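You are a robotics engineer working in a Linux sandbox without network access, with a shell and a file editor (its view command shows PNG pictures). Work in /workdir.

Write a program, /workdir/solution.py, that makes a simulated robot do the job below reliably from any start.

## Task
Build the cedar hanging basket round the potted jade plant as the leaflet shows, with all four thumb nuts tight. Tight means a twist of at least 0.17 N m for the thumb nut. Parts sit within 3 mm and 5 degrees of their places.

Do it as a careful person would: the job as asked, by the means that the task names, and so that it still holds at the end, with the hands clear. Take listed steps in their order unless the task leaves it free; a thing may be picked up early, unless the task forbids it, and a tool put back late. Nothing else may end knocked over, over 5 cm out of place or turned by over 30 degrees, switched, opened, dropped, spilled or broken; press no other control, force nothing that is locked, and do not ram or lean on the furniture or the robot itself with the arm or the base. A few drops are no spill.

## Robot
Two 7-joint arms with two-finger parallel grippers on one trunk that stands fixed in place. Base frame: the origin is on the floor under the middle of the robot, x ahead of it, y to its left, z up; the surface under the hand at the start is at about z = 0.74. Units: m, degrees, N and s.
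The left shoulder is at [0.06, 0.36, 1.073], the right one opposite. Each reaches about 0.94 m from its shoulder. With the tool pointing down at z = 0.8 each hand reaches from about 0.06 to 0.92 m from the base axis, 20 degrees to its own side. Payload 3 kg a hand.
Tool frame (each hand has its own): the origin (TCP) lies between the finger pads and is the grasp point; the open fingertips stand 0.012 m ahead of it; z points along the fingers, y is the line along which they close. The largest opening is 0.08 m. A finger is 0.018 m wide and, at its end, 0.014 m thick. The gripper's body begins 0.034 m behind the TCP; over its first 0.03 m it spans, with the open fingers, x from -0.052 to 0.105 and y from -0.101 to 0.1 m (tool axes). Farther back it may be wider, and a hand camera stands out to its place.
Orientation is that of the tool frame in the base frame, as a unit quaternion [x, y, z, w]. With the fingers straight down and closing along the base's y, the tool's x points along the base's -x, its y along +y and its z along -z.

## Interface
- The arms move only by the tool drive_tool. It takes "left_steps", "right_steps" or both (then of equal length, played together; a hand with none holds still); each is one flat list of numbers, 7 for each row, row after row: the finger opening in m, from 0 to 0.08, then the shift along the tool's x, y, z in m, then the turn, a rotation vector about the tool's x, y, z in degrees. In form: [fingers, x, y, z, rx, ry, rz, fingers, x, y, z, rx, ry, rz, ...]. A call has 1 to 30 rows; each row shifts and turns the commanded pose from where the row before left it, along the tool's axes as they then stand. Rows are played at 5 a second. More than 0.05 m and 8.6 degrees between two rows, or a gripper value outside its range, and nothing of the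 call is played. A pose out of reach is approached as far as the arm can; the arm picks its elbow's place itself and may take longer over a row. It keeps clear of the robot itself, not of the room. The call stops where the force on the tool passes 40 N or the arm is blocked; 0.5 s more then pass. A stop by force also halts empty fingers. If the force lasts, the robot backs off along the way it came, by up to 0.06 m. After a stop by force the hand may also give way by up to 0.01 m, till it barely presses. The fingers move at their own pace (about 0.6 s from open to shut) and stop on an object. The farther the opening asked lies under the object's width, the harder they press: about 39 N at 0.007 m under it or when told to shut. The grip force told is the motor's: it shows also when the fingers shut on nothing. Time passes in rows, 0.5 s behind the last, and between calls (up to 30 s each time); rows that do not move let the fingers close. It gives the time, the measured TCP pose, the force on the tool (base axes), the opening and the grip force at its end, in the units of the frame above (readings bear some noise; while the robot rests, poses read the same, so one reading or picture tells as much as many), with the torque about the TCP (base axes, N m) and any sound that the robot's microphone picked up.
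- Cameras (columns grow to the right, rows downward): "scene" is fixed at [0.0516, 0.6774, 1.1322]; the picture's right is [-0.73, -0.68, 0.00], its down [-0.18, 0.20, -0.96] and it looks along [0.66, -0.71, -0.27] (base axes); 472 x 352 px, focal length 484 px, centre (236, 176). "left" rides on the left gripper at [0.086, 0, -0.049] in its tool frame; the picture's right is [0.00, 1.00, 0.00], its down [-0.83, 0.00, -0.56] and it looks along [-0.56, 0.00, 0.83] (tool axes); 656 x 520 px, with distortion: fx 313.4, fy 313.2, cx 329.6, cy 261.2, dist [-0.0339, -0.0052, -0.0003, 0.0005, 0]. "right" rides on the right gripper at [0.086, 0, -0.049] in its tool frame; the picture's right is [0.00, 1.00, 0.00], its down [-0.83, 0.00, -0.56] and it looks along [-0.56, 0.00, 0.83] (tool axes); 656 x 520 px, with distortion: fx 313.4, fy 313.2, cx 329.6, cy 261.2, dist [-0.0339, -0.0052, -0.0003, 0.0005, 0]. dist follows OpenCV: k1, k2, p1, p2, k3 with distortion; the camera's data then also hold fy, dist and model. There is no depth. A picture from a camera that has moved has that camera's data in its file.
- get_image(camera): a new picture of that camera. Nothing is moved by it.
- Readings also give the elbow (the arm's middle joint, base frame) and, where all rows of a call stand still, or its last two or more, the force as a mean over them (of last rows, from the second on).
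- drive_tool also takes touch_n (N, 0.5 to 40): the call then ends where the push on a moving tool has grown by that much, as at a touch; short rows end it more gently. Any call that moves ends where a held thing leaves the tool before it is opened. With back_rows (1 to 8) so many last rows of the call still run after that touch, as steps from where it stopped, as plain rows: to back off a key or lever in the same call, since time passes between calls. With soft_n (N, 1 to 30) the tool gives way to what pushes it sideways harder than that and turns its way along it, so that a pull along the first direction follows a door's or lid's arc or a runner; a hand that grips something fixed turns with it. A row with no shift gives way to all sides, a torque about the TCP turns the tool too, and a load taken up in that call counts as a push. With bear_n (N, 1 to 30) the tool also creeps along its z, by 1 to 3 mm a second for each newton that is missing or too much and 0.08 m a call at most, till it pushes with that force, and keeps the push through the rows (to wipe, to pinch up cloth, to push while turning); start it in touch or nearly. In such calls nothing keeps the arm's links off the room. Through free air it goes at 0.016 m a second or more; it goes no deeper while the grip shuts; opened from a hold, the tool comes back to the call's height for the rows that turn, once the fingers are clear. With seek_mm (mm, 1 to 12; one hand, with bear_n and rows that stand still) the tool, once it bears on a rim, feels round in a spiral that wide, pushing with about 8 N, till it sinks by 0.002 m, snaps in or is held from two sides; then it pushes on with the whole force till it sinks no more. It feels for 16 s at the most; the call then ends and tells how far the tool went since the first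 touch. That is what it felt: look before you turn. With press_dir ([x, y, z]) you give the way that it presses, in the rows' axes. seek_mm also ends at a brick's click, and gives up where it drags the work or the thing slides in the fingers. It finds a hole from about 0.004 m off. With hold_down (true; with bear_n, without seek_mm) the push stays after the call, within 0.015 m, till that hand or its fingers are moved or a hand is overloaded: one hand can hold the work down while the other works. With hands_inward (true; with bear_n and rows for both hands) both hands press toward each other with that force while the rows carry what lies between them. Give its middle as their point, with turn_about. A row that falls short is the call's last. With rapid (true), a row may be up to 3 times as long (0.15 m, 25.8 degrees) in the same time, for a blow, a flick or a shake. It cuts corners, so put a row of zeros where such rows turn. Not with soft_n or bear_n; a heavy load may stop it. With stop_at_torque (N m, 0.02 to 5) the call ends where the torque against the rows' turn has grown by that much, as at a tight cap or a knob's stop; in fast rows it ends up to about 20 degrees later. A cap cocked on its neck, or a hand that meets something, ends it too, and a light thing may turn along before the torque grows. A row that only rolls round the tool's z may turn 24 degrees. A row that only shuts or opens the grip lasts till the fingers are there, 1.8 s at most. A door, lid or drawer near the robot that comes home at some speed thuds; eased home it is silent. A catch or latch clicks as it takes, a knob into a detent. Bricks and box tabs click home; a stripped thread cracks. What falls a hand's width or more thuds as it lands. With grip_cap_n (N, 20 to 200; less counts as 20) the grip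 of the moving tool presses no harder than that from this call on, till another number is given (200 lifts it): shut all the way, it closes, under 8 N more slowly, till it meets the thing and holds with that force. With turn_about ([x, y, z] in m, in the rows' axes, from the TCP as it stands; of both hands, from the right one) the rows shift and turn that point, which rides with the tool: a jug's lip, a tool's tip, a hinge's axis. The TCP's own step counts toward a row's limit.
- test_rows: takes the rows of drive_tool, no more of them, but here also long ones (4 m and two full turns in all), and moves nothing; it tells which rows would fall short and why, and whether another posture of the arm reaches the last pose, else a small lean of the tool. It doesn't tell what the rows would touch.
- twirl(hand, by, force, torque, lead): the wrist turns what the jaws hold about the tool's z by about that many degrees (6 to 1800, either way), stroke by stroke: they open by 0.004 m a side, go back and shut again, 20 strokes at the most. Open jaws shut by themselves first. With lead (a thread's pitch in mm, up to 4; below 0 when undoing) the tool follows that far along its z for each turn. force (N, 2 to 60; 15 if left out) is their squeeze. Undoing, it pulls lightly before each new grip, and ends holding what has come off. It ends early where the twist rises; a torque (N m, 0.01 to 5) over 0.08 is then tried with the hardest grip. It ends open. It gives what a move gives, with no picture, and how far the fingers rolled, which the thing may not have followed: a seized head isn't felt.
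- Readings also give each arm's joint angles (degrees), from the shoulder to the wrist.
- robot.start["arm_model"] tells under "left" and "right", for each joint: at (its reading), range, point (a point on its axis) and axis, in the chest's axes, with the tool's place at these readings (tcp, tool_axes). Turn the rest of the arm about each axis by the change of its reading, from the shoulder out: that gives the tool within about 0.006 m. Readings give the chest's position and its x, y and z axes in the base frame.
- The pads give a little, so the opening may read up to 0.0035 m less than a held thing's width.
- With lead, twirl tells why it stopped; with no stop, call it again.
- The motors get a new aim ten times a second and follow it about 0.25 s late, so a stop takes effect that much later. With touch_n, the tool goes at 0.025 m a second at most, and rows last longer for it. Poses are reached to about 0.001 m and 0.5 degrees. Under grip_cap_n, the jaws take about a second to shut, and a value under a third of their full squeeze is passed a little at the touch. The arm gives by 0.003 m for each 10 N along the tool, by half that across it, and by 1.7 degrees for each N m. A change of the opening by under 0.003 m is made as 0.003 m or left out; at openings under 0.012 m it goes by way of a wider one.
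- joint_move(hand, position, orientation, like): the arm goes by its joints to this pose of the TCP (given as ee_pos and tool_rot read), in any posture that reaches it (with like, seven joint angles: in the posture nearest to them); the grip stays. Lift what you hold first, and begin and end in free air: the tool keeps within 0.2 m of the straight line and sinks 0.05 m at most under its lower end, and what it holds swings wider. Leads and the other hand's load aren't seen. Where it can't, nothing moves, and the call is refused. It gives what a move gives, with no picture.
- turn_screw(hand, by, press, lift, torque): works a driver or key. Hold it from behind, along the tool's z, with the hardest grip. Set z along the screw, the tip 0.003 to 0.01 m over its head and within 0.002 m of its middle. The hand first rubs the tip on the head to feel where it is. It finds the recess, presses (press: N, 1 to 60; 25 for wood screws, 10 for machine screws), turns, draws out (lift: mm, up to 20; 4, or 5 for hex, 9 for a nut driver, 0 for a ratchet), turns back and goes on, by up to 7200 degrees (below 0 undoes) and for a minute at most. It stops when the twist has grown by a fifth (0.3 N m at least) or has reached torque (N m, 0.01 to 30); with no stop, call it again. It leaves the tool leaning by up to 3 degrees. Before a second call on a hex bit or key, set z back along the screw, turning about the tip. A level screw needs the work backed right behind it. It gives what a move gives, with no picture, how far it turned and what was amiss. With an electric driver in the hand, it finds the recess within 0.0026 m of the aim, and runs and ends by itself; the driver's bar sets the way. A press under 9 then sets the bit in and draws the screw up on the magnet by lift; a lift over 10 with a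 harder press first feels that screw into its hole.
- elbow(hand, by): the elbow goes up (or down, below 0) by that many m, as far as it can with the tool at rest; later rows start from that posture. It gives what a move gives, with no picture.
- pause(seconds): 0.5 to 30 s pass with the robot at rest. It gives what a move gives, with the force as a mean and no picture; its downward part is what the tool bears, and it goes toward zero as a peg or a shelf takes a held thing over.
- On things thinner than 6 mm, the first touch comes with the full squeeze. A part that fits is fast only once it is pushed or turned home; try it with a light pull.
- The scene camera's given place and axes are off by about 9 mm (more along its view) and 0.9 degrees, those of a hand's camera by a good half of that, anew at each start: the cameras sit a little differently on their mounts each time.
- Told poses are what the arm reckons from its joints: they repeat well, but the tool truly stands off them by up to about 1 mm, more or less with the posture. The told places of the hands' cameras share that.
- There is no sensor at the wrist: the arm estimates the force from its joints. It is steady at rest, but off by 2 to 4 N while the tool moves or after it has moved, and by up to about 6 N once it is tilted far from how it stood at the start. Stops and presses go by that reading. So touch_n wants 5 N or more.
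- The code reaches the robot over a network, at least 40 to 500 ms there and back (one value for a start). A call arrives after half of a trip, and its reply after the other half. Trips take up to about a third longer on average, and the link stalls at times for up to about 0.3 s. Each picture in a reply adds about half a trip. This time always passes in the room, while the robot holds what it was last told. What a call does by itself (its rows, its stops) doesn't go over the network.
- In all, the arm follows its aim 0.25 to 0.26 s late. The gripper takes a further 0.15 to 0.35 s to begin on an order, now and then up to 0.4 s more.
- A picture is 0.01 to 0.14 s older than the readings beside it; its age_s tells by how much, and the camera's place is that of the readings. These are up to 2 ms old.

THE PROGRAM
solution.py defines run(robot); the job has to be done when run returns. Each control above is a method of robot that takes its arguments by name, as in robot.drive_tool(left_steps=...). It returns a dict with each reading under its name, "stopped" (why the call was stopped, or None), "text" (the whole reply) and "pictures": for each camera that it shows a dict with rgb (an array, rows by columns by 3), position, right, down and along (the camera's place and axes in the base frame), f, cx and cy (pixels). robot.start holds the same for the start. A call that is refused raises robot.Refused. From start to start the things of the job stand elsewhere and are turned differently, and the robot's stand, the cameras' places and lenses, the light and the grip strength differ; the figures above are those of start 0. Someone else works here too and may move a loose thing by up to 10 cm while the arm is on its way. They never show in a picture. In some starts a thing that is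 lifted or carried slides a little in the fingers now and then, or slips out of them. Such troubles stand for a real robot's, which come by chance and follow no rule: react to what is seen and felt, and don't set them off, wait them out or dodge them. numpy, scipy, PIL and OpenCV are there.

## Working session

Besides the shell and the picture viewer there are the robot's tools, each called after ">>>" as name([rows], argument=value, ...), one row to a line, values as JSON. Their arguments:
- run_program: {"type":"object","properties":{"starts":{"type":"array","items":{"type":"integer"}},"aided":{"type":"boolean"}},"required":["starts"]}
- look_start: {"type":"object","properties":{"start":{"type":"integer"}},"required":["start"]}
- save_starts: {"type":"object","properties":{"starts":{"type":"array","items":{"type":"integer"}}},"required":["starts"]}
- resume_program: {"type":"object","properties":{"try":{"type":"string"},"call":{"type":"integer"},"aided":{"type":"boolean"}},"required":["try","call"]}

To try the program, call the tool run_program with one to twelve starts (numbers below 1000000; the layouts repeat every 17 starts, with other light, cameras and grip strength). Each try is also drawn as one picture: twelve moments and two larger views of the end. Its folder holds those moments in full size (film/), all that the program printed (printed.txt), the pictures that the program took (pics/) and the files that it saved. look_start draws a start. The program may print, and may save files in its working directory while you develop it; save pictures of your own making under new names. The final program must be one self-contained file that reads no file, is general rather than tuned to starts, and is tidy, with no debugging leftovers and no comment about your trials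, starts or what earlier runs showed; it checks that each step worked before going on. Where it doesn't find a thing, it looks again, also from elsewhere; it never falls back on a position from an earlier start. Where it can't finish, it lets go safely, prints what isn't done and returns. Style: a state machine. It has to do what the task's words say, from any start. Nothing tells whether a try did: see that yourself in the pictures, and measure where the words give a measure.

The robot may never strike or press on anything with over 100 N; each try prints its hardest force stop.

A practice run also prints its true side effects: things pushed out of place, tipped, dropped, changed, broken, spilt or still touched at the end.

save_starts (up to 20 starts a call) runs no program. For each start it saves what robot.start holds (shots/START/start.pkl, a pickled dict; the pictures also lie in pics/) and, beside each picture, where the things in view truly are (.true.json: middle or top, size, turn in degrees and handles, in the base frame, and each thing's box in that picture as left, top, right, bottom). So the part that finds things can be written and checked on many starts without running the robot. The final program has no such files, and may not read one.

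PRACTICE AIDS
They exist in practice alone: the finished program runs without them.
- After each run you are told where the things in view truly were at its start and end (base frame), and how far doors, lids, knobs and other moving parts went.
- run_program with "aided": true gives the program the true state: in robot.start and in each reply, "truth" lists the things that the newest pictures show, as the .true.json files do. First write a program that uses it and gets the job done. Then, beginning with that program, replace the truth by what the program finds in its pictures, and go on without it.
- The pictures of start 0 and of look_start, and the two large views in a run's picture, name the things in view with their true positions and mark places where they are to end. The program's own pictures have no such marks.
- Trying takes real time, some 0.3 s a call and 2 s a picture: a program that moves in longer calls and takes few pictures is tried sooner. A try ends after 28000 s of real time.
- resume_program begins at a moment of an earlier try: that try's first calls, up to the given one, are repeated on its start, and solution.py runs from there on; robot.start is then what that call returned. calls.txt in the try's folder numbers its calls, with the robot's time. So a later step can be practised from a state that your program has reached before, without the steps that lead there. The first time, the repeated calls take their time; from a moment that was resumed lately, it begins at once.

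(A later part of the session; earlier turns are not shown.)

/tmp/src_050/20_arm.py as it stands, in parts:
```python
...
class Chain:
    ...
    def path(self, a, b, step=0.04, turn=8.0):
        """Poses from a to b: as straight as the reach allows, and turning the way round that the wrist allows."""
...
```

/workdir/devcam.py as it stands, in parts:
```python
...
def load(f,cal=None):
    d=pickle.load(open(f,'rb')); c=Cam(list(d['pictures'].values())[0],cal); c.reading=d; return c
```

```bash
cd /workdir; D=runs/050_start6007; cat $D/pics/001_*.json; echo; ls $D/pics | grep png | sed -n '4,8p;590,600p' | tr '\n' ' '; awk '{print $4}' $D/calls.txt | sort | uniq -c; sed -n 1,12p $D/calls.txt; cat dev.py | head -60; cat devw.py; sed -n 1,109p src/17_calib.py | grep -n "def "; sed -n 1,95p src/24_grips.py
```

```text
007_left.png 010_left.png 012_left.png 015_left.png 017_left.png 981_right.png 989_left.png 992_left.png 994_left.png 996_left.png 998_left.png    1041 drive_tool
    592 get_image
    350 joint_move
1 3.2 s drive_tool
2 4.2 s joint_move
3 5.6 s drive_tool
4 7.3 s drive_tool
5 9.3 s drive_tool
6 9.3 s get_image
7 11.3 s drive_tool
8 11.4 s get_image
9 13.9 s drive_tool
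10 14.0 s get_image
11 16.6 s drive_tool
12 16.6 s get_image
import sys, glob, pickle, json, os, re
import numpy as np, cv2
exec("".join(open(f).read() for f in sorted(glob.glob("/workdir/src/[0-9]*.py"))))
np.set_printoptions(precision=4, suppress=True, linewidth=200)
from mont import mont
def log(*a): pass
def load_view(f, lenses=None):
    d = pickle.load(open(f, "rb")); pic = dict(d["picture"]); pic["rgb"] = cv2.imdecode(pic["rgb"], 1)
    lens = None if lenses is None else lenses.get(d["hand"])
    if lens is None:
        lens = Lens.__new__(Lens); lens.mount = Pose(d["lens"][0], d["lens"][1]); lens.told_axes = d["lens"][2]; lens.balance = d["lens"][3]
        if lenses is not None: lenses[d["hand"]] = lens
    v = View(pic, Pose(d["p"], d["R"]), d["width"], lens); v.hand = d["hand"]; v.truth = d["truth"]; v.clock = d["clock"]; v.number = int(f[-7:-4])
    v.world = [Thing({s.name: s for s in (FLOOR, SLAT, NUT, PLANT, HANGER)}[n], Pose(p, R)) for n, p, R in d.get("world", [])]
    v.load = [v.world[i] for i in d.get("held", [])]; v.held = [Thing(t.shape, t.pose) for t in v.load]
    for t in v.world:
        fl = next(x for x in v.world if x.shape is FLOOR)
        if t is not fl and t not in v.load and any((fl.pose.inverse() @ t.pose).gap(s)[0] < 0.004 for s in SEATS[t.shape]): t.rest_on(fl)
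    return v
def rundir(n, start=None):
    return sorted(glob.glob("/workdir/runs/%03d_start%s" % (n, "*" if start is None else start)))[0]
def load_run(d, numbers=None, share=True):
    lenses = {} if share else None
    fs = sorted(glob.glob(d + "/v[0-9]*.pkl")) if numbers is None else [d + "/v%03d.pkl" % i for i in numbers]
    return [load_view(f, lenses) for f in fs]
def upright(v, label=True):
    im = v.rgb[::-1, ::-1, ::-1].copy()
    if label: cv2.putText(im, str(v.number), (5, 25), 0, 0.8, (0, 255, 255), 2)
    return im
def overlay(thing, view, scene=(), size=380, reach=0.004, materials=None):
    e = Edges(thing, view, scene, reach, materials, thing.pose.p)
    px = view.project(thing.cloud); lo, hi = px.min(0), px.max(0); c = (lo + hi) / 2; h = min((hi - lo).max() / 2 + 8, 330); k = size / (2 * h)
    M = np.array([[-k, 0, size / 2 + k * c[0]], [0, -k, size / 2 + k * c[1]]])
    im = cv2.warpAffine(view.rgb[..., ::-1].copy(), M, (size, size), flags=cv2.INTER_CUBIC)
    for p, n, s in zip(e.pixels, e.normals, e.shift):
        a = M @ np.r_[p, 1]
        if np.isfinite(s):
            b = M @ np.r_[p + n * s, 1]; cv2.line(im, tuple((a * 16).astype(int)), tuple((b * 16).astype(int)), (0, 255, 255), 1, cv2.LINE_AA, 4)
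        cv2.circle(im, tuple((a * 16).astype(int)), 16, (255, 255, 0) if np.isfinite(s) else (0, 0, 255), -1, cv2.LINE_AA, 4)
    cv2.putText(im, str(view.number), (5, 20), 0, 0.6, (0, 255, 255), 1)
    return im
class FakeRobot:
    def __init__(self, n=0): self.start = pickle.load(open("/workdir/shots/%d/start.pkl" % n, "rb"))
if __name__ == "__main__":
    d, cols, scale = sys.argv[1:4]
    d = d if "/" in d else glob.glob("/workdir/runs/%s*" % d)[0]
    mont([upright(v) for v in load_run(d, [int(i) for i in sys.argv[4:]])], int(cols), "/workdir/v/m.png", float(scale))
from dev import *
SH={s.name:s for s in KIT}
def restore(path):
    d=pickle.load(open(path,"rb"))
    class R: start=d["start"]
    arms=[Arm(R,h) for h in HANDS]
    for a,(p,R_,o,mp,mR,ta,b) in zip(arms,d["arms"]): a.aim=a.pose=Pose(p,R_); a.opening=a.width=o
    things=[Thing(SH[n],Pose(p,R_)) for n,p,R_,_,_ in d["things"]]
    W=World(arms,d["level"],things,np.unpackbits(d["free"])[:GRID[...,0].size].reshape(GRID.shape[:2])>0,d["fixed"].astype(float))
    for t,x in zip(things,d["things"]): t.base=W.floor if x[3] else None
    return W
5:def measure_holes(view, guesses):
25:def holes_in(view, z):
38:def meet(eyes, rays, labels):
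47:def sight_lines(views, pixels):
52:def rough_mount(lens, views, z):
79:def calibrate(lens, views, level):
98:        def misses(twist):


# ---------------------------------------------------------------- seats and ways to take hold

HOVER = 0.06                          # the hand looks from this far above a grip
NUT_PITCHES = (-14, -20, -26)         # at a nut the hand leans away from the hanger by one of these
NUT_WIDTH, NUT_OPENING, ROD_WIDTH, POT_WIDTH = 0.0245, 0.035, 0.0055, 0.075
THREAD_LENGTH = 0.006                 # a nut drops onto its rod till it stands this far above its seat


def slat_seat(layer, side):
    turn = spin("z", 90 * (layer % 2))
    return Pose(turn @ (0, side * ROD_OFFSET, RAIL_TOP + (layer + 0.5) * SLAT_SIDE), turn)


# Where the parts belong in the floor's frame, in the leaflet's order.
SEATS = {SLAT: [slat_seat(layer, side) for layer in range(3) for side in (-1, 1)],
         PLANT: [Pose(BOARD_TOP * UP)],
         HANGER: [Pose(STACK_TOP * UP)],
         NUT: [Pose(corner + (STACK_TOP + EYE_THICKNESS + NUT_HEIGHT / 2) * UP) for corner in CORNERS]}


class Use(Enum):
    BUILD = "held so that it can be built in"
    CARRY = "held so that it can be put elsewhere"
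    SLIDE = "gripped and slid over the table"
    TUG = "gripped by a rod and drawn over the table"
    RAKE = "drawn nearer by the fingertips behind it"


# The tool's pose in the thing's frame, the opening on the way there, the width once shut, and a cost.
Grip = namedtuple("Grip", "use pose opening width cost")


def slat_grips():
    for yaw, pitch, along, opening in product((0, 180), (15, 0, 30), (0, 0.03, -0.03, 0.06, -0.06, -0.08), (0.032, 0.025)):
        use = Use.BUILD if pitch == 15 and along == 0 else Use.CARRY
        pose = Pose((along - 0.004) * heading(yaw) + 0.0065 * UP, tool_axes(yaw, pitch))
        yield Grip(use, pose, opening, SLAT_SIDE, 3 * abs(along) + abs(pitch - 15) / 150 - 10 * opening)
    for yaw, pitch, along in product((90, 270), (35, -30, 45), (0, 0.03, -0.03, 0.055, -0.055, 0.08, -0.08)):
        axes = tool_axes(yaw + 180 * (pitch < 0), pitch)
        edge = np.array([along, 0, SLAT_SIDE / 2]) - SLAT_SIDE / 2 * heading(yaw)
        pose = Pose(edge + axes @ (0.0115 * np.sign(pitch), 0, -0.004), axes)
        yield Grip(Use.RAKE, pose, float(np.clip(0.16 - 2 * abs(along), 0.0, 0.06)), None, 6 * abs(along))


def nut_grip(yaw, pitch):
    use = Use.BUILD if pitch in NUT_PITCHES else Use.CARRY
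    return Grip(use, Pose(0.009 * UP, tool_axes(yaw, pitch)), NUT_OPENING, NUT_WIDTH, abs(pitch) / 100)


def nut_grips():
    return [nut_grip(yaw, pitch) for yaw, pitch in product(range(0, 360, 20), NUT_PITCHES + (20, 45))]


def plant_grips():
    for yaw, pitch in product((90, 270), (0, 12, -12)):
        use, height = (Use.CARRY, 0.135) if pitch else (Use.BUILD, 0.129)
        yield Grip(use, Pose(height * UP, tool_axes(yaw, pitch)), 0.04, 0.0165, abs(pitch) / 30)


def hanger_grips():
    for yaw, pitch in product((0, 180), (0, 12, 24)):
        axes = tool_axes(yaw, pitch)
        yield Grip(Use.BUILD, Pose(0.2245 * UP - 0.009 * axes[:, 2], axes), 0.03, 0.0046, pitch / 100)
    for yaw, pitch in product(range(0, 360, 15), (50, 60, 76, 90)):
        yield Grip(Use.CARRY, Pose(0.195 * UP, tool_axes(yaw, pitch)), 0.06, 0.026, pitch / 100)


def bar_grips(bar):
    """Grips for sliding the basket by one of its rails or slats, given by its pose in the floor's frame."""
    for yaw, along, pitch in product((0, 180), (0, 0.03, 0.045, -0.045), (0, 15)):
        pose = bar @ Pose(along * heading(yaw) + 0.0105 * UP, tool_axes(yaw, pitch))
        yield Grip(Use.SLIDE, pose, 0.032, SLAT_SIDE, abs(along) + pitch / 100)


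def fitting(shape, grips):
    """Those grips in which the hand clears the thing itself."""
    room = Room([], shape.cloud, shape.low[2])
    return [grip for grip in grips if room.clear(hand_hulls(grip.pose, grip.opening))]


GRIPS = {shape: fitting(shape, grips()) for shape, grips in
         ((SLAT, slat_grips), (NUT, nut_grips), (PLANT, plant_grips), (HANGER, hanger_grips))}


# A part with the axes `before` is taken, and swung about the fingers' closing line till it has the axes `after`.
# A swing that does not help it upright only takes it to a better place.
Swing = namedtuple("Swing", "before grip after helps")


def make_swing(before, point, yaw, pitches, opening, width):
    """The TCP is at `point` from the part's origin, in the base's axes, and the hand's pitch goes from one value to another."""
    start, end = (tool_axes(yaw, pitch) for pitch in pitches)
    grip = Grip(Use.CARRY, Pose(before.T @ point, before.T @ start), opening, width, 0.0)cat: 'runs/050_start6007/pics/001_*.json': No such file or directory
```

```bash
cd /workdir; cat src/18_find.py; cat src/22_room.py; sed -n 155,228p src/12_shapes.py; sed -n 246,268p src/12_shapes.py
```

```text
# ---------------------------------------------------------------- finding things in a set of views

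CELL = 0.0025
NEAREST = 0.35                        # nothing is put down nearer to the robot than this
FARTHEST = 0.93                       # no hand gets at what has fallen farther out
LEAFLET_LEAN = 0.45                   # the leaflet leans back by at least this much for each metre of height
GRID = np.stack(np.meshgrid(np.arange(0.24, 1.06, CELL), np.arange(-0.72, 0.56, CELL), indexing="ij"), -1)


def stencil(shape, axes, heights=(-1, 1), growth=0.0):
    """A grid mask of what a turned shape fills between two heights, round its origin."""
    half = int((np.abs(shape.cloud[:, :2]).max() * 1.5 + growth) / CELL) + 2
    mask = np.zeros((2 * half + 1,) * 2, np.uint8)
    for part in shape.solids:
        points = part.surface() @ axes.T
        points = points[(points[:, 2] >= heights[0]) & (points[:, 2] <= heights[1])]
        if len(points):
            cv2.fillConvexPoly(mask, cv2.convexHull(np.rint(points[:, 1::-1] / CELL + half).astype(np.int32)), 1)
    return grown(mask, growth)


def grown(mask, by):
    size = 2 * int(round(abs(by) / CELL)) + 1
    operation = cv2.dilate if by > 0 else cv2.erode
    return operation(mask.astype(np.uint8), cv2.getStructuringElement(cv2.MORPH_ELLIPSE, (size, size))) > 0


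def footprint(things, growth):
    mask = np.zeros(GRID.shape[:2], np.uint8)
    for thing in things:
        cells = np.rint((thing.cloud[:, :2] - GRID[0, 0]) / CELL).astype(np.int32)
        cv2.fillConvexPoly(mask, cv2.convexHull(cells[:, ::-1].copy()), 1)
    return grown(mask, growth)


def is_new(part, scene):
    """Whether a part is not just one of its kind, or a rail, over again."""
    own = footprint([part], 0)
    scene = scene + [Thing(SLAT, thing.pose @ rail) for thing in scene if thing.shape is FLOOR for rail in RAILS]
    like = [other for other in scene if other.shape is part.shape and abs(other.pose.p[2] - part.pose.p[2]) < 0.015]
    return all((own & footprint([other], 0)).sum() < 0.4 * own.sum() for other in like)


def is_free(shape, pose, scene):
    """Whether a pose keeps a part off the place that the basket takes up."""
    floors = [thing.pose for thing in scene if thing.shape is FLOOR]
    return all(np.abs((floor.inverse() @ pose)(shape.cloud)[:, :2]).max(1).min() > 0.085 for floor in floors)


def lacking(shape, things):
    return KIT[shape] - sum(thing.shape is shape for thing in things)


def leaf_yaw(offsets, weights):
    """The plant's yaw, from how green it is at some offsets from its trunk: the leaves spread along its y axis."""
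    return np.degrees(np.angle((weights * (offsets[..., 0] + 1j * offsets[..., 1]) ** 2).sum())) / 2 - 90


def rings(count, *levels):
    """Points round the z axis, at each given radius and height."""
    return np.vstack([radius * circle(UP, count) + z * UP for radius, z in levels])


Trial = namedtuple("Trial", "share pose")
LOOP = np.array([part.a for part in HANGER.solids if part.material == "loop"])
LEGS = np.array([part.skin(along, 0) for part in HANGER.solids if part.material == "iron" and part.radius < 0.003
                 for along in np.arange(0.01, part.length, 0.022)])
# What tells a tall part at any tilt: maps, the points at which they stand out, and weights. The first is a solid lump.
SIGNS = {PLANT: [("green", rings(8, (0.033, 0.002), (0.038, 0.04), (0.046, 0.086)), 1.0),
                 ("green", rings(8, (0.025, -0.01), (0.046, 0.0), (0.051, 0.04), (0.06, 0.086)), -0.7),
                 ("green", np.array(list(product([0], (-0.028, 0.028), (0.11, 0.125, 0.14)))), 0.3)],
         HANGER: [("wood", rings(4, (0.01, 0.175), (0.01, 0.205)), 0.5), ("haze", LEGS, 2.0), ("haze", LOOP, 0.4)]}


class Finder:
    """Lays the views over each other on level planes, and finds the things where they agree."""

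    def __init__(self, views, level):
        self.views, self.level = views, level

    def counts(self, height, *names):
        """For each cell of a plane, how many views show each of these materials there."""
        points = np.dstack([GRID[::2, ::2], np.full(GRID[::2, ::2].shape[:2], self.level + height)])
        fine = np.indices(GRID.shape[:2], np.float32)[::-1] / 2
        sums = np.zeros((len(names),) + GRID.shape[:2], np.float32)
        for view in self.views:
            near = np.linalg.norm(points - view.camera.p, axis=2, keepdims=True) < 0.62
            coarse = np.dstack([view.project(points), near]).astype(np.float32)
            pixels = cv2.remap(coarse, *fine, cv2.INTER_LINEAR, borderMode=cv2.BORDER_REPLICATE)
            shown = view.sample("open", pixels) * pixels[..., 2]
            sums += [shown * view.sample(name, pixels) for name in names]
        return sums

    def shares(self, name, points):
        """For each of the points (rows by columns by 3), in what share of the views a map stands out there."""
        hits, seen = 0, 0
        for view in self.views:
            pixels = view.project(points)
            shown = view.sample("open", pixels)
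            hits, seen = hits + shown * view.sample(name, pixels), seen + shown
        return hits / (seen + 1.5)

    def evidence(self, height, name):
        """Near one where views see the material and none sees the table."""
        hits, misses = self.counts(height, name, "table")
        return hits / (hits + 3 * misses + 0.7)

    def candidates(self, layers, shape, yaws, least, apart, count):
        """Level poses at which the shape's slices, each given as (map, heights), fit best."""
        best, best_yaw = np.full(GRID.shape[:2], -1.0, np.float32), np.zeros(GRID.shape[:2])
        for yaw in yaws:
            score = 0
            for values, heights in layers:
                inside = stencil(shape, spin("z", yaw), heights)
                border = grown(inside, 0.0075) & ~grown(inside, 0.0025)
                kernel = inside / inside.sum() - 0.6 * border / border.sum()
                score = score + cv2.filter2D(values, -1, kernel.astype(np.float32)) / len(layers)
            best_yaw[score > best] = yaw
            best = np.maximum(best, score)
        poses = []
        while len(poses) < count and best.max() > least:
            cell = np.unravel_index(best.argmax(), best.shape)
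            poses.append(flat_pose(*GRID[cell], self.level - shape.low[2], best_yaw[cell]))
            best[np.linalg.norm(GRID - GRID[cell], axis=2) < apart] = -1
        return poses

    def tried(self, thing, pose, scene, give=ON_TABLE):
        """How well a thing fits from this pose on, and the pose that it comes to."""
        before, thing.pose = thing.pose, pose
        share, count = fit(thing, best_views(thing, self.views), scene, give, (0.008, 0.004, 0.002), riders=thing.slats(scene))
        fitted, thing.pose = thing.pose, before
        return Trial(share if count > 12 else 0.0, fitted)

    def place(self, thing, poses, scene, least):
        """Gives a thing the best pose that fits from these on. False if none does."""
        best = max([self.tried(thing, pose, scene) for pose in poses] + [Trial(0.0, None)], key=lambda trial: trial.share)
        if best.share > least:
            thing.pose = best.pose
        return best.share > least

    def recognise(self, part, scene, least=0.5):
        """Fits a loose part where it is thought to be; if it fits poorly there, in the other ways that it might lie."""
        best = self.tried(part, part.pose, scene, ON_TABLE if abs(part.cloud[:, 2].min() - self.level) < 0.003 else ANYHOW)
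        if best.share < 0.88:
            ways = ways_to_lie(part.shape, part.pose, self.level)
            others = [self.tried(part, pose, scene) for pose in ways if is_free(part.shape, pose, scene)]
            best = max([best] + others, key=lambda trial: trial.share + 0.08 * (trial is best) + 0.04 * (trial.pose.tilt < 1))
        if best.share < 0.75 and part.shape is not NUT:
            leaning = self.tried(part, best.pose, scene, ANYHOW)
            best = leaning if leaning.share > best.share + 0.15 else best
        if best.share > least:
            part.pose = best.pose
        return best.share > least

    def floor(self, floor, scene):
        """Finds the floor, with the slats that are on it, anywhere on the table."""
        slats = [Block("wood", slat.place.p, np.abs(slat.place.R) @ (SLAT.high - SLAT.low)) for slat in floor.slats(scene)]
        top = max([RAIL_TOP] + [slat.middle[2] + SLAT_SIDE / 2 for slat in slats])
        layers = [(self.evidence(top - 0.002, "wood"), (top - 0.012, top + 0.001)),
                  (self.evidence(top - 0.024, "wood"), (top - 0.032, top - 0.012))]
        poses = self.candidates(layers, Shape("stack", FLOOR.solids + slats), np.arange(0, 180, 4.0), 0.1, 0.04, 3)
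        yaw = floor.pose.yaw
        poses = [flat_pose(*pose.p, yaw + wrap(pose.yaw + turn - yaw, 180)) for pose in poses for turn in (0, 90)]
        return self.place(floor, poses, scene, 0.5)

    def plants(self, scene):
        layers = [(self.evidence(z, "green"), (z - 0.012, z + 0.012)) for z in (0.025, 0.055)]
        plant = Thing(PLANT, Pose(UP))
        if self.place(plant, self.candidates(layers, PLANT, [0.0], 0.15, 0.04, 4), scene, 0.45):
            yield plant

    def turn_by_leaves(self, plant):
        """The pot is round, so only the leaves tell the plant's yaw."""
        offsets = np.arange(0.008, 0.05, 0.003)[:, None, None] * circle(UP, 90)
        weights = sum(self.shares("green", plant.pose(offsets + z * UP)) ** 4 for z in (0.115, 0.13, 0.145))
        plant.pose = plant.pose @ flat_pose(0, 0, 0, wrap(leaf_yaw(offsets, weights), 180))

    def hangers(self, scene):
        layers = []
        for z in (0.002, 0.025, 0.05):
            hits, seen = self.counts(z, "wire", "open")
            layers.append((hits / (seen + 1.5), (z - 0.006, z + 0.006)))
        hanger = Thing(HANGER, Pose(UP))
        if self.place(hanger, self.candidates(layers, HANGER, np.arange(0, 90, 2.0), 0.01, 0.02, 5), scene, 0.45):
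            yield hanger

    def turn_by_loop(self, hanger):
        """The legs look alike from all four sides, so only the loop tells the hanger's yaw."""
        turned = [hanger.pose @ flat_pose(0, 0, 0, yaw) for yaw in (0, 90)]
        hanger.pose = max(turned, key=lambda pose: sum(view.at("wire", pose(LOOP)).sum() for view in self.views))

    def several(self, shape, evidence, yaws, scene):
        for pose in self.candidates([(evidence, (-1, 1))], shape, yaws, 0.2, 0.012, 6 * KIT[shape]):
            part = Thing(shape, pose)
            if is_new(part, scene) and self.recognise(part, scene, 0.6) and is_new(part, scene):
                yield part

    def slats(self, scene):
        wood = self.evidence(SLAT_SIDE - 0.001, "wood") * ~footprint([t for t in scene if t.shape is FLOOR], 0.004)
        yield from self.several(SLAT, wood, np.arange(0, 180, 2.0), scene)

    def nuts(self, scene):
        yield from self.several(NUT, self.evidence(0.012, "brass"), [0.0], scene)

    def ridges(self, centre, scene, count=8):
        """Poses near a point at which the top of a slat, level or sloping, would best explain wood above all that is known."""
        step, reach, half = 2 * CELL, 40, 20
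        corner = np.rint((centre[:2] - GRID[0, 0]) / step).astype(int) - reach - half
        origin = np.r_[GRID[0, 0] + corner * step, self.level + 0.02 - half * step]
        volume = np.zeros((2 * (reach + half),) * 2 + (2 * half + 24,), np.float32)
        for k in range(half, volume.shape[2] - 8):
            warm, seen = self.counts(origin[2] + k * step - self.level, "warm", "open")
            plane = np.pad(cv2.blur(warm / (seen + 0.5), (3, 3))[::2, ::2], len(volume))
            volume[..., k] = plane[corner[0] + len(volume):, corner[1] + len(volume):][:len(volume), :len(volume)]
        known = np.zeros(volume.shape, bool)
        cells = np.rint((np.vstack([thing.cloud for thing in scene]) - origin) / step).astype(int)
        known[tuple(cells[np.all((cells >= 0) & (cells < volume.shape), 1)].T)] = True
        layers = [np.where(ndimage.binary_dilation(known), 0, volume), -0.4 * volume]
        found = []
        for yaw, slope in product(range(0, 180, 4), range(-48, 49, 6)):
            axes = spin("z", yaw) @ spin("y", slope)
            cells = [(layers[side != 0], half + np.rint(axes @ (along, side, 0) / step).astype(int))
                     for along in np.linspace(-0.092, 0.092, 11) for side in (-0.017, 0, 0.017)]
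            score = sum(layer[i:i + 2 * reach, j:j + 2 * reach, k:k + 24] for layer, (i, j, k) in cells)
            top = origin + step * (half + np.array(np.unravel_index(score.argmax(), score.shape)))
            found.append(Trial(score.max(), Pose(top - SLAT_SIDE / 2 * axes[:, 2], axes)))
        poses = []
        for _, pose in sorted(found, key=lambda trial: -trial.share):
            apart = all(pose.gap(other)[0] > 0.015 or abs(pose.R[:, 0] @ other.R[:, 0]) < 0.975 for other in poses)
            if apart and len(poses) < count:
                poses.append(pose)
        return poses

    def lumps(self, name, radius, scene, count=4):
        """Points apart from the known things, the likeliest first, at which the views agree on a lump of a material."""
        found, points, size = [], [], 2 * int(radius / CELL) + 1
        for z in np.arange(radius + 0.005, 0.34, 0.01):
            hits, seen = self.counts(z, name, "open")
            known = footprint([thing for thing in scene if thing.cloud[:, 2].max() > self.level + z - 0.02], 0.01)
            lump, setting = (cv2.blur(hits / (seen + 1.5), (width, width)) for width in (size, 7 * size))
            share = (lump - setting) * (~known & (GRID[..., 0] < FARTHEST))
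            found.append((share.max(), np.r_[GRID[np.unravel_index(share.argmax(), share.shape)], self.level + z]))
        for _, point in sorted(found, key=lambda entry: -entry[0]):
            if len(points) < count and all(np.linalg.norm(point - other) > 0.03 for other in points):
                points.append(point)
        return points

    def tumbled(self, shape, scene):
        """Poses at any tilt that suit a tall part's signs: round each lump, the best of many are varied again and again."""
        material, lump, _ = SIGNS[shape][0]
        middle, chance = lump.mean(0), np.random.default_rng(0)
        for point in self.lumps(material, 0.7 * lump[:, 0].max(), scene if material == "wood" else []):
            places, turns = np.tile(point, (4000, 1)), Rotation.from_quat(chance.normal(size=(4000, 4)))
            for size in np.geomspace(1, 0.15, 10):
                axes = turns.as_matrix().transpose(0, 2, 1)
                score = sum(weight * self.shares(name, places[:, None] + (points - middle) @ axes).mean(1)
                            for name, points, weight in SIGNS[shape])
                best = np.tile(np.argsort(-score)[:40], 10)
                steps = size * chance.normal(size=(len(best), 6)) * (np.arange(len(best)) >= 40)[:, None]
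                places, turns = places[best] + 0.006 * steps[:, :3], Rotation.from_rotvec(0.12 * steps[:, 3:]) * turns[best]
            yield Pose(places[0], turns[0].as_matrix()) @ Pose(-middle)

    def perches(self, lost, scene):
        """Poses in which a part that is not on the table may have come to rest."""
        if lost.shape is SLAT:
            return [pose @ rolled(roll) for pose in self.ridges(lost.pose.p, scene) for roll in range(-30, 121, 30)]
        if lost.shape is NUT:
            return [pose.raised(z) for z in (BOARD_TOP, SLAT_SIDE, RAIL_TOP, STACK_TOP - SLAT_SIDE, STACK_TOP, STACK_TOP + 0.009)
                    for pose in self.candidates([(self.evidence(z + 0.012, "brass"), (-1, 1))], NUT, [0.0], 0.3, 0.012, 5)]
        seat = scene[0].pose @ SEATS[lost.shape][0]
        return [*self.tumbled(lost.shape, scene), seat.raised(0.003)]

    def perched(self, lost, scene):
        """A lost part that lies or leans on something, if the views show one."""
        trials = [Trial(0.0, pose) for pose in self.perches(lost, scene)]
        for keep in (6, 3, 1):
            trials = [self.tried(Thing(lost.shape, pose), pose, scene, ANYHOW) for _, pose in trials]
            trials = [trial for trial in trials if is_new(Thing(lost.shape, trial.pose), scene)]
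            trials = sorted(trials, key=lambda trial: -trial.share)[:keep]
        return [Thing(lost.shape, pose) for share, pose in trials
                if share > (0.48 if lost.shape.tall else 0.55) and pose(lost.shape.cloud)[:, 2].min() > self.level - 0.004]

    def kit(self, known):
        """All parts that the views show. Those known from before are first looked for where they were."""
        floor = next((thing for thing in known if thing.shape is FLOOR), Thing(FLOOR, Pose(UP)))
        if not (known and self.place(floor, [floor.pose], known, 0.5) or self.floor(floor, known)):
            return []
        things = [floor] + [thing for thing in known if thing.base is floor]
        for part in known:
            if part.loose and self.recognise(part, known) and is_new(part, things):
                things.append(part)
        for shape, search in ((PLANT, self.plants), (HANGER, self.hangers), (SLAT, self.slats), (NUT, self.nuts)):
            for part in islice(search(things), lacking(shape, things)):
                things.append(part)
        for part in known:
            if part not in things and lacking(part.shape, things):
                things += self.perched(part, things)
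        for part in things:
            if part.shape.tall and part.loose:
                (self.turn_by_leaves if part.shape is PLANT else self.turn_by_loop)(part)
        return things

    def surroundings(self, things):
        """The cells of the table that are free for the job, and points on the walls of all that is not part of it."""
        table, white, seen = self.counts(0.0, "table", "white", "open")
        own = footprint(things, 0.008)
        leaflet = grown(grown(grown((white > 0.45 * seen + 0.2) & ~own, -0.0075), 0.0575), -0.05)
        other = grown(grown((table < 0.25 * seen + 0.3) & ~own & ~grown(leaflet, 0.03), -0.015), 0.015)
        for z in (0.1, 0.15, 0.2, 0.25):
            green, seen = self.counts(z, "green", "open")
            leaves = (green > 0.75 * seen) & (seen > 2.5) & ~footprint([t for t in things if t.shape is PLANT], 0.05)
            other |= grown(grown(leaves, -0.005), 0.005)
        points = []
        for mask, lean in ((leaflet, LEAFLET_LEAN), (other, 0.0)):
            wall = GRID[::3, ::3][(mask & ~grown(mask, -0.0075) & (GRID[..., 0] > NEAREST))[::3, ::3]]
            points += [np.c_[wall + (lean * z, 0), np.full(len(wall), self.level + z)] for z in np.arange(0.005, 0.28, 0.01)]
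        return ~leaflet & ~other & (GRID[..., 0] > NEAREST), np.vstack(points)


# ---------------------------------------------------------------- room for the hand

class Hull:
    """Boxes (low and high corner), or the upright cylinders in them, that want a margin of free room."""

    def __init__(self, boxes, margin, rounded=False):
        low, high = np.moveaxis(np.array(boxes, float), 1, 0)
        self.middles, self.halves, self.rounded = (low + high) / 2, (high - low) / 2 + margin, rounded
        self.corners = (self.middles + self.halves * (2 * np.array(list(np.ndindex(2, 2, 2)))[:, None] - 1)).reshape(-1, 3)
        self.middle = (self.corners.min(0) + self.corners.max(0)) / 2
        self.radius = np.linalg.norm(self.corners - self.middle, axis=1).max()

    def gaps(self, points):
        offsets = np.abs(np.ascontiguousarray(points.T)[:, None] - self.middles.T[..., None])
        if self.rounded:
            offsets[:2] = np.sqrt(offsets[0] ** 2 + offsets[1] ** 2)
        return (offsets - self.halves.T[..., None]).max(0).min(0)


# In the tool's frame: the gripper's body, the box and the camera on it, and the last two links.
PALM = Hull([((-0.021, -0.102, -0.075), (0.021, 0.102, -0.034)), ((-0.033, -0.102, -0.105), (0.033, 0.102, -0.075)),
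             ((-0.053, -0.018, -0.079), (-0.02, 0.018, -0.045)), ((0.02, -0.012, -0.105), (0.05, 0.012, -0.083)),
             ((0.05, -0.012, -0.095), (0.075, 0.012, -0.07)), ((0.071, -0.016, -0.09), (0.113, 0.016, -0.059)),
             ((0.08, -0.016, -0.06), (0.103, 0.016, -0.05))], 0.003)
FLANGE = Hull([((-0.044, -0.044, -0.265), (0.044, 0.044, -0.105)), ((-0.088, -0.088, -0.155), (0.088, 0.088, -0.113)),
               ((-0.056, -0.056, -0.265), (0.056, 0.056, -0.155))], 0.005, rounded=True)
# In the wrist's frame: x toward the elbow, z along the wrist's hinge toward the robot's middle.
WRIST = Hull([((-r, -r, -0.045), (r, r, z)) for r, z in ((0.053, 0.1), (0.046, 0.115), (0.036, 0.125), (0.022, 0.131))],
             0.01, rounded=True)
FOREARM = Hull([((0.02, -0.05, 0.03), (0.12, 0.05, 0.11)), ((0.02, -0.035, 0.11), (0.12, 0.035, 0.13)),
                ((0.12, -0.055, -0.055), (0.22, 0.055, 0.1)),
                ((0.22, -0.06, -0.06), (0.39, 0.06, 0.06))], 0.01)


@lru_cache(64)
def fingers(opening):
    return Hull(finger_boxes(opening), 0.001)


def hand_hulls(tool, opening):
    """The frames and hulls of a hand at a tool pose."""
    return [(tool, fingers(opening)), (tool, PALM), (tool, FLANGE)]


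def link_hulls(arm, tool):
    wrist = arm.chain.posture(tool).wrist
    return [(wrist, WRIST), (wrist, FOREARM)]


def arm_hulls(arm, tool, opening):
    return hand_hulls(tool, opening) + link_hulls(arm, tool)


def approach_hulls(arm, tool, opening):
    """The arm at a tool pose, and the hand on its way down there."""
    return arm_hulls(arm, tool, opening) + [hull for z in (0.02, 0.05) for hull in hand_hulls(tool.raised(z), opening)]


def thing_hull(shape, pose, margin=0.0):
    """A thing's box, with a margin at its sides."""
    return [(pose, Hull([(shape.low - (margin, margin, -0.004), shape.high + (margin, margin, 0))], 0.0))]


class Room:
    """The points of some things and of the fixed surroundings, above a table."""
    SIGHT = 0.03

    def __init__(self, things, fixed, level):
        clouds = [thing.cloud for thing in things] + [fixed]
        self.things, self.level = things, level
        self.points = np.vstack(clouds)
        self.columns, self.squares = self.points.T.copy(), (self.points ** 2).sum(1)
        self.owners = np.repeat(np.arange(len(clouds)), [len(cloud) for cloud in clouds])

    def gaps(self, hulls):
        """The gap from the hulls to each thing, then to the fixed surroundings, then to the table."""
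        gaps = np.full(len(self.things) + 2, self.SIGHT)
        for frame, hull in hulls:
            middle = frame(hull.middle)
            near = np.flatnonzero(self.squares - 2 * middle @ self.columns < (hull.radius + self.SIGHT) ** 2 - middle @ middle)
            if len(near):
                np.minimum.at(gaps, self.owners[near], hull.gaps((self.points[near] - frame.p) @ frame.R))
            gaps[-1] = min(gaps[-1], frame(hull.corners)[:, 2].min() - self.level)
        return gaps

    def clear(self, hulls, margin=0.0):
        gaps = self.gaps(hulls)
        return gaps[:-1].min() > margin and gaps[-1] > 0

    def in_the_way(self, hulls, margin=0.0):
        """The loose things that the hulls meet; None if they meet what can't be moved."""
        gaps = self.gaps(hulls)
        met = [thing for thing, gap in zip(self.things, gaps) if gap <= margin]
        return met if gaps[-2] > margin and gaps[-1] > 0 and all(thing.loose for thing in met) else None
    Its clarity is the share of its outline that shows at best; fewer points of it in view than `fewest` tell nothing.
    """

    def __init__(self, name, solids, holes=(), clarity=1.0, fewest=10):
        self.name, self.solids, self.clarity, self.fewest = name, solids, clarity, fewest
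        self.marks = [part for part in solids if part.material in CONTRASTS] + list(holes)
        self.cloud = np.vstack([part.surface() for part in solids])
        self.low, self.high = self.cloud.min(0), self.cloud.max(0)
        self.middle = (self.low + self.high) / 2
        self.radius = np.linalg.norm(self.cloud - self.middle, axis=1).max()
        self.tall = self.high[2] - self.low[2] > 0.05
        self.lift = 0.045 if self.tall else 0.02      # carried this high, the fingers pass over it if it falls


def floor_shape():
    solids = [Block(material, (0, y, (low + high) / 2), (0.199, 0.024, high - low)) for y in np.linspace(-0.08, 0.08, 6)
              for material, low, high in (("shade", 0, BOARD_TOP - 0.0005), ("wood", BOARD_TOP - 0.0005, BOARD_TOP))]
    solids += [Block("wood", (x, 0, RAIL_TOP - SLAT_SIDE / 2), (SLAT_SIDE, 0.2, SLAT_SIDE)) for x in (-0.08, 0.08)]
    solids += hoop("ring", (0, 0, BOARD_TOP + 0.004), UP, 0.045, 0.008, 10)
    for corner in CORNERS:
        solids += [Bar("shank", corner + RAIL_TOP * UP, corner + 0.093 * UP, 0.003),
                   Bar("steel", corner + 0.093 * UP, corner + 0.102 * UP, 0.0031),
                   Bar("steel", corner + 0.102 * UP, corner + ROD_TOP * UP, 0.0031, 0.0022)]
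    return Shape("floor", solids)


def hanger_shape():
    solids = [Bar("wood", 0.172 * UP, 0.208 * UP, 0.013)] + hoop("loop", 0.2245 * UP, (0, 1, 0), 0.0165, 0.004, 10)
    for corner in CORNERS:
        bends = [r * unit(corner) + z * UP for r, z in ((0.102, 0.003), (0.075, 0.003), (0.066, 0.05), (0.007, 0.172))]
        solids += [Bar("iron", corner, corner + EYE_THICKNESS * UP, 0.0105), Bar("tab", bends[0], bends[1], 0.003)]
        solids += [Bar("iron", a, b, 0.0018) for a, b in zip(bends[1:], bends[2:])]
    return Shape("hanger", solids, clarity=0.72, fewest=100)


FLOOR = floor_shape()
HANGER = hanger_shape()
SLAT = Shape("slat", [Block("wood", (0, 0, 0), (0.2, SLAT_SIDE, SLAT_SIDE))],
             [Hole((x, 0, z * SLAT_SIDE / 2), z * UP, 0.00375) for x in (-ROD_OFFSET, ROD_OFFSET) for z in (-1, 1)])
NUT = Shape("nut", [Bar("brass", -0.008 * UP, -0.003 * UP, 0.0079), Bar("brass", -0.003 * UP, 0.0063 * UP, 0.0126),
                    Bar("brass", 0.0063 * UP, 0.008 * UP, 0.0126, 0.0116, 0.27), Bar("mirror", 0.008 * UP, 0.00802 * UP, 0.0116)],
            [Hole(z * NUT_HEIGHT / 2 * UP, z * UP, 0.0032) for z in (-1, 1)])
PLANT = Shape("plant", [Bar("pot wall", 0 * UP, 0.0857 * UP, 0.0355, 0.046), Bar("pot", 0.0857 * UP, 0.0915 * UP, 0.0497),
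                        Bar("trunk", 0.092 * UP, 0.14 * UP, 0.008)]
              + [Block("leaves", (0, y, 0.125), (0.036, 0.032, 0.062)) for y in (-0.028, 0.028)], [Brim(0.0915 * UP, 0.0466)])
RAILS = [flat_pose(side * ROD_OFFSET, 0, RAIL_TOP - SLAT_SIDE / 2, 90) for side in (-1, 1)]
KIT = {FLOOR: 1, SLAT: 6, PLANT: 1, HANGER: 1, NUT: 4}
NUT_TILTS = (67, 90)                  # a nut on its side lies at one of these
POT_TILT = 80.6
POT_WALL = Bar("pot", 0 * UP, 0.0857 * UP, 0.0355, 0.046)


def lying(shape, axes, place, level):
    """The pose of a shape that has these axes and touches the table."""
    return Pose(at_height(place, level - (shape.cloud @ axes[2]).min()), axes)


def ways_to_lie(shape, pose, level):
    """The poses in which a part may have come to lie near a pose."""
    turn = spin("z", pose.yaw)
    ways = [(np.eye(3), 0.0)]
    if shape is SLAT:
        ways = product((np.eye(3), spin("x", 90)), np.arange(-0.096, 0.1, 0.012))
    if shape is NUT:
        ways += [(spin("y", 180), 0.0)]
        ways += [(spin("z", yaw) @ spin("y", tilt), 0.0) for tilt in NUT_TILTS for yaw in range(0, 360, 30)]
    return [lying(shape, turn @ axes, pose.p + along * turn[:, 0], level) for axes, along in ways]


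class Thing:
    """A part of the kit. It rides on its base: the floor once it is built in, an arm while it is held."""

    def __init__(self, shape, pose, base=None):
        self.shape, self.base = shape, base

    @property
    def marks(self):
        """The parts of its shape that show a true outline. The light shines through the holes of a slat on end."""
        if self.shape is SLAT and abs(self.pose.R[2, 0]) > 0.9:
            return SLAT.solids
        return self.shape.marks + [POT_WALL] * (self.shape is PLANT and not self.upright)

    @property
    def loose(self):
        return self.base is None and self.shape is not FLOOR

    @property
    def upright(self):
        return self.pose.tilt < 30

    @property
    def middle(self):
        return self.pose(self.shape.middle)

    @property
    def cloud(self):
        return self.pose(self.shape.cloud)
```

```bash
cd /workdir; D=runs/050_start6007; cat $D/pics/007_left.json; echo; cat $D/pics/000_left.json; echo; cat > /tmp/r1.py <<'E'
import sys; sys.path.insert(0,'/workdir')
from devw import *
from PIL import Image
D='/workdir/runs/050_start6007'
files=sorted([f for f in glob.glob(D+'/pics/*.png') if 'scene' not in f],key=lambda f:int(os.path.basename(f).split('_')[0]))
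calls=[l.split() for l in open(D+'/calls.txt')]
if __name__=='__main__':
    last=None
    for f in files[2:]:
        n=int(os.path.basename(f).split('_')[0]); j=json.load(open(f[:-4]+'.json'))
        if n>590 and n<1250: print(n,f.split('_')[-1][0],calls[n-2][1],np.round(j['position'],2),end=' | ')
E
python3 /tmp/r1.py | cut -c1-9000
```

```text
{"position": [0.4214, 0.1608, 1.132], "right": [0.0009, 1.0, 0.0021], "down": [0.9867, -0.0012, 0.1628], "along": [0.1628, 0.002, -0.9867], "f": 313.4, "cx": 329.6, "cy": 261.2, "fy": 313.2, "dist": [-0.0339, -0.0052, -0.0003, 0.0005, 0], "model": "radial", "age_s": 0.048}
{"position": [0.4434, 0.194, 1.0472], "right": [0.002, 1.0, 0.0002], "down": [0.8272, -0.0018, 0.5618], "along": [0.5618, -0.0009, -0.8272], "f": 313.4, "cx": 329.6, "cy": 261.2, "fy": 313.2, "dist": [-0.0339, -0.0052, -0.0003, 0.0005, 0], "model": "radial", "age_s": 0.05}
594 l 1134.2 [0.62 0.06 0.86] | 602 l 1148.2 [0.62 0.06 0.86] | 609 l 1159.3 [0.62 0.06 0.86] | 616 l 1170.5 [0.62 0.06 0.86] | 623 l 1179.3 [0.62 0.06 0.86] | 631 l 1190.0 [0.62 0.06 0.86] | 638 l 1199.8 [0.62 0.06 0.86] | 643 l 1210.5 [0.62 0.06 0.92] | 652 r 1226.3 [ 0.69 -0.33  0.84] | 654 r 1229.7 [ 0.69 -0.33  0.78] | 657 r 1234.1 [ 0.69 -0.33  0.8 ] | 661 r 1240.6 [ 0.67 -0.1   1.  ] | 669 l 1256.5 [0.42 0.13 1.21] | 675 l 1270.8 [0.54 0.12 1.21] | 677 l 1273.2 [ 0.53 -0.    1.16] | 679 l 1276.1 [0.49 0.07 1.16] | 685 l 1284.5 [0.55 0.15 1.16] | 688 l 1289.4 [0.65 0.13 1.18] | 690 l 1293.4 [0.77 0.06 1.16] | 692 l 1297.2 [0.8  0.09 1.25] | 697 r 1305.3 [ 0.45 -0.35  1.21] | 699 r 1312.4 [ 0.55 -0.45  1.23] | 702 r 1317.4 [ 0.61 -0.61  1.23] | 704 r 1322.7 [ 0.68 -0.22  1.23] | 706 r 1331.5 [ 0.53 -0.04  1.16] | 708 r 1333.1 [ 0.49 -0.11  1.15] | 710 r 1341.7 [ 0.55 -0.15  1.16] | 713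 r 1350.6 [ 0.65 -0.13  1.18] | 715 r 1352.4 [ 0.77 -0.06  1.16] | 717 r 1359.8 [ 0.8  -0.36  1.24] | 721 r 1368.5 [ 0.73 -0.31  0.84] | 723 r 1373.3 [ 0.73 -0.31  0.78] | 726 r 1382.2 [ 0.73 -0.31  0.8 ] | 731 r 1394.9 [ 0.34 -0.02  0.9 ] | 733 r 1400.0 [ 0.38 -0.01  0.89] | 735 r 1403.8 [ 0.38 -0.01  0.88] | 738 r 1412.5 [ 0.38 -0.01  0.94] | 749 l 1440.7 [0.4  0.03 0.95] | 751 l 1445.5 [0.4  0.03 0.88] | 756 l 1457.9 [ 0.37 -0.04  0.88] | 763 l 1475.3 [ 0.37 -0.04  0.88] | 770 l 1494.8 [ 0.37 -0.04  0.88] | 778 l 1513.8 [ 0.37 -0.04  0.88] | 785 l 1530.1 [ 0.37 -0.04  0.88] | 792 l 1542.2 [ 0.37 -0.04  0.88] | 799 l 1557.2 [ 0.37 -0.04  0.88] | 807 l 1569.3 [ 0.37 -0.04  0.88] | 814 l 1578.0 [ 0.37 -0.04  0.88] | 821 l 1586.6 [ 0.37 -0.04  0.88] | 828 l 1599.5 [ 0.37 -0.04  0.88] | 836 l 1614.8 [ 0.37 -0.04  0.88] | 843 l 1624.8 [ 0.37 -0.04  0.88] | 851 l 1638.5 [ 0.37 -0.02  0.94] | 860 r 1660.3 [ 0.72 -0.08  0.91] | 873 l 1679.1 [0.45 0.19 1.22] | 880 l 1688.8 [0.57 0.18 1.21] | 883 l 1697.5 [0.55 0.06 1.16] | 885 l 1699.7 [0.51 0.13 1.16] | 887 l 1702.1 [0.57 0.21 1.16] | 889 l 1705.1 [0.67 0.19 1.18] | 891 l 1709.6 [0.79 0.12 1.16] | 893 l 1712.5 [0.82 0.15 1.25] | 897 r 1716.8 [ 0.47 -0.29  1.21] | 899 r 1719.8 [ 0.57 -0.39  1.23] | 901 r 1721.9 [ 0.63 -0.55  1.23] | 903 r 1724.0 [ 0.7  -0.16  1.23] | 905 r 1727.4 [0.55 0.02 1.16] | 907 r 1729.5 [ 0.51 -0.05  1.16] | 909 r 1731.6 [ 0.58 -0.09  1.16] | 912 r 1736.1 [ 0.67 -0.07  1.18] | 914 r 1739.3 [ 0.79 -0.    1.16] | 917 r 1752.3 [ 0.82 -0.3   1.25] | 926 l 1767.7 [0.38 0.15 1.21] | 928 l 1768.9 [0.5  0.14 1.21] | 930 l 1771.3 [0.49 0.02 1.16] | 932 l 1774.5 [0.45 0.09 1.16] | 934 l 1777.6 [0.51 0.17 1.16] | 936 l 1781.0 [0.61 0.15 1.18] | 938 l 1784.3 [0.73 0.09 1.16] | 941 l 1788.5 [0.76 0.11 1.25] | 946 r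 1799.6 [ 0.4  -0.33  1.21] | 948 r 1802.6 [ 0.5  -0.43  1.23] | 950 r 1805.0 [ 0.57 -0.59  1.23] | 952 r 1808.1 [ 0.64 -0.2   1.23] | 954 r 1812.5 [ 0.49 -0.02  1.16] | 960 r 1821.8 [ 0.45 -0.09  1.15] | 966 r 1829.6 [ 0.51 -0.13  1.16] | 972 r 1846.4 [ 0.61 -0.11  1.18] | 975 r 1851.8 [ 0.73 -0.04  1.16] | 977 r 1854.3 [ 0.76 -0.34  1.25] | 981 r 1859.8 [ 0.72 -0.08  0.91] | 989 l 1872.6 [0.46 0.14 1.22] | 992 l 1875.1 [0.58 0.13 1.21] | 994 l 1881.2 [0.56 0.01 1.16] | 996 l 1883.3 [0.52 0.08 1.16] | 998 l 1887.0 [0.58 0.16 1.16] | 1000 l 1889.4 [0.68 0.14 1.18] | 1002 l 1892.9 [0.8  0.07 1.16] | 1005 l 1895.9 [0.83 0.1  1.25] | 1011 r 1906.3 [ 0.48 -0.34  1.22] | 1013 r 1909.8 [ 0.58 -0.44  1.23] | 1015 r 1913.9 [ 0.64 -0.6   1.23] | 1017 r 1917.2 [ 0.71 -0.21  1.23] | 1019 r 1918.2 [ 0.57 -0.03  1.16] | 1021 r 1921.4 [ 0.52 -0.1   1.16] | 1023 r 1935.6 [ 0.58 -0.14  1.16] | 1026 r 1941.1 [ 0.68 -0.12  1.18] | 1028 r 1943.6 [ 0.8  -0.06  1.16] | 1031 r 1946.7 [ 0.83 -0.35  1.25] | 1041 l 1962.9 [0.41 0.2  1.22] | 1043 l 1967.4 [0.53 0.19 1.21] | 1045 l 1969.7 [0.52 0.07 1.16] | 1047 l 1972.0 [0.48 0.14 1.16] | 1049 l 1976.2 [0.54 0.22 1.16] | 1051 l 1978.2 [0.64 0.2  1.18] | 1053 l 1980.6 [0.75 0.13 1.16] | 1055 l 1983.7 [0.79 0.16 1.25] | 1063 r 1997.5 [ 0.43 -0.28  1.21] | 1066 r 2001.8 [ 0.53 -0.38  1.23] | 1068 r 2004.8 [ 0.6  -0.54  1.23] | 1070 r 2008.1 [ 0.67 -0.15  1.23] | 1072 r 2020.5 [0.52 0.03 1.16] | 1074 r 2024.2 [ 0.48 -0.04  1.16] | 1076 r 2026.3 [ 0.54 -0.08  1.16] | 1079 r 2029.0 [ 0.64 -0.06  1.18] | 1081 r 2032.5 [0.76 0.   1.16] | 1084 r 2035.8 [ 0.79 -0.29  1.25] | 1090 l 2045.5 [0.4  0.12 1.22] | 1093 l 2049.5 [0.52 0.11 1.21] | 1095 l 2052.0 [ 0.51 -0.01  1.16] | 1097 l 2057.3 [0.47 0.06 1.16] | 1099 l 2061.9 [0.53 0.15 1.16] | 1101 l 2064.1 [0.63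 0.12 1.18] | 1104 l 2069.5 [0.75 0.06 1.16] | 1106 l 2074.0 [0.78 0.08 1.25] | 1115 r 2087.8 [ 0.42 -0.36  1.21] | 1117 r 2091.1 [ 0.53 -0.46  1.23] | 1119 r 2092.2 [ 0.59 -0.61  1.23] | 1121 r 2095.4 [ 0.66 -0.22  1.23] | 1123 r 2106.9 [ 0.51 -0.05  1.16] | 1125 r 2109.4 [ 0.47 -0.12  1.15] | 1127 r 2112.8 [ 0.53 -0.16  1.16] | 1129 r 2116.6 [ 0.63 -0.14  1.18] | 1132 r 2120.4 [ 0.75 -0.07  1.16] | 1134 r 2124.8 [ 0.78 -0.37  1.24] | 1143 l 2140.6 [0.46 0.17 1.22] | 1146 l 2148.0 [0.58 0.16 1.21] | 1148 l 2151.5 [0.57 0.04 1.17] | 1150 l 2154.7 [0.53 0.11 1.16] | 1152 l 2158.1 [0.59 0.2  1.16] | 1154 l 2162.2 [0.68 0.17 1.18] | 1158 l 2165.8 [0.8  0.11 1.16] | 1160 l 2169.3 [0.83 0.13 1.25] | 1166 r 2179.6 [ 0.48 -0.31  1.21] | 1168 r 2183.1 [ 0.58 -0.41  1.23] | 1170 r 2184.7 [ 0.65 -0.57  1.23] | 1172 r 2189.2 [ 0.71 -0.17  1.23] | 1174 r 2192.8 [0.57 0.   1.16] | 1176 r 2197.1 [ 0.53 -0.07  1.16] | 1178 r 2199.7 [ 0.59 -0.11  1.16] | 1181 r 2206.9 [ 0.69 -0.08  1.18] | 1183 r 2208.0 [ 0.8  -0.02  1.16] | 1186 r 2211.1 [ 0.83 -0.32  1.25] | 1197 l 2227.4 [0.41 0.03 0.94] | 1199 l 2231.3 [0.4  0.03 0.88] | 1204 l 2239.3 [0.31 0.14 0.94] | 1212 r 2251.0 [ 0.64 -0.1   0.85] | 1219 r 2264.8 [ 0.68 -0.19  0.82] | 1221 r 2266.0 [ 0.68 -0.18  0.76] | 1224 r 2272.2 [ 0.68 -0.18  0.78] | 1231 r 2288.8 [ 0.69 -0.04  0.87] | 1236 r 2295.9 [ 0.69 -0.04  0.91] | 1244 l 2308.1 [ 0.69 -0.08  0.91] | 1248 l 2313.5 [0.44 0.12 1.22] | 
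```

>>> save_starts(starts=[6007])

```text
shots/6007: start.pkl, pics/000_scene.true.json, pics/000_right.true.json, pics/000_left.true.json
```

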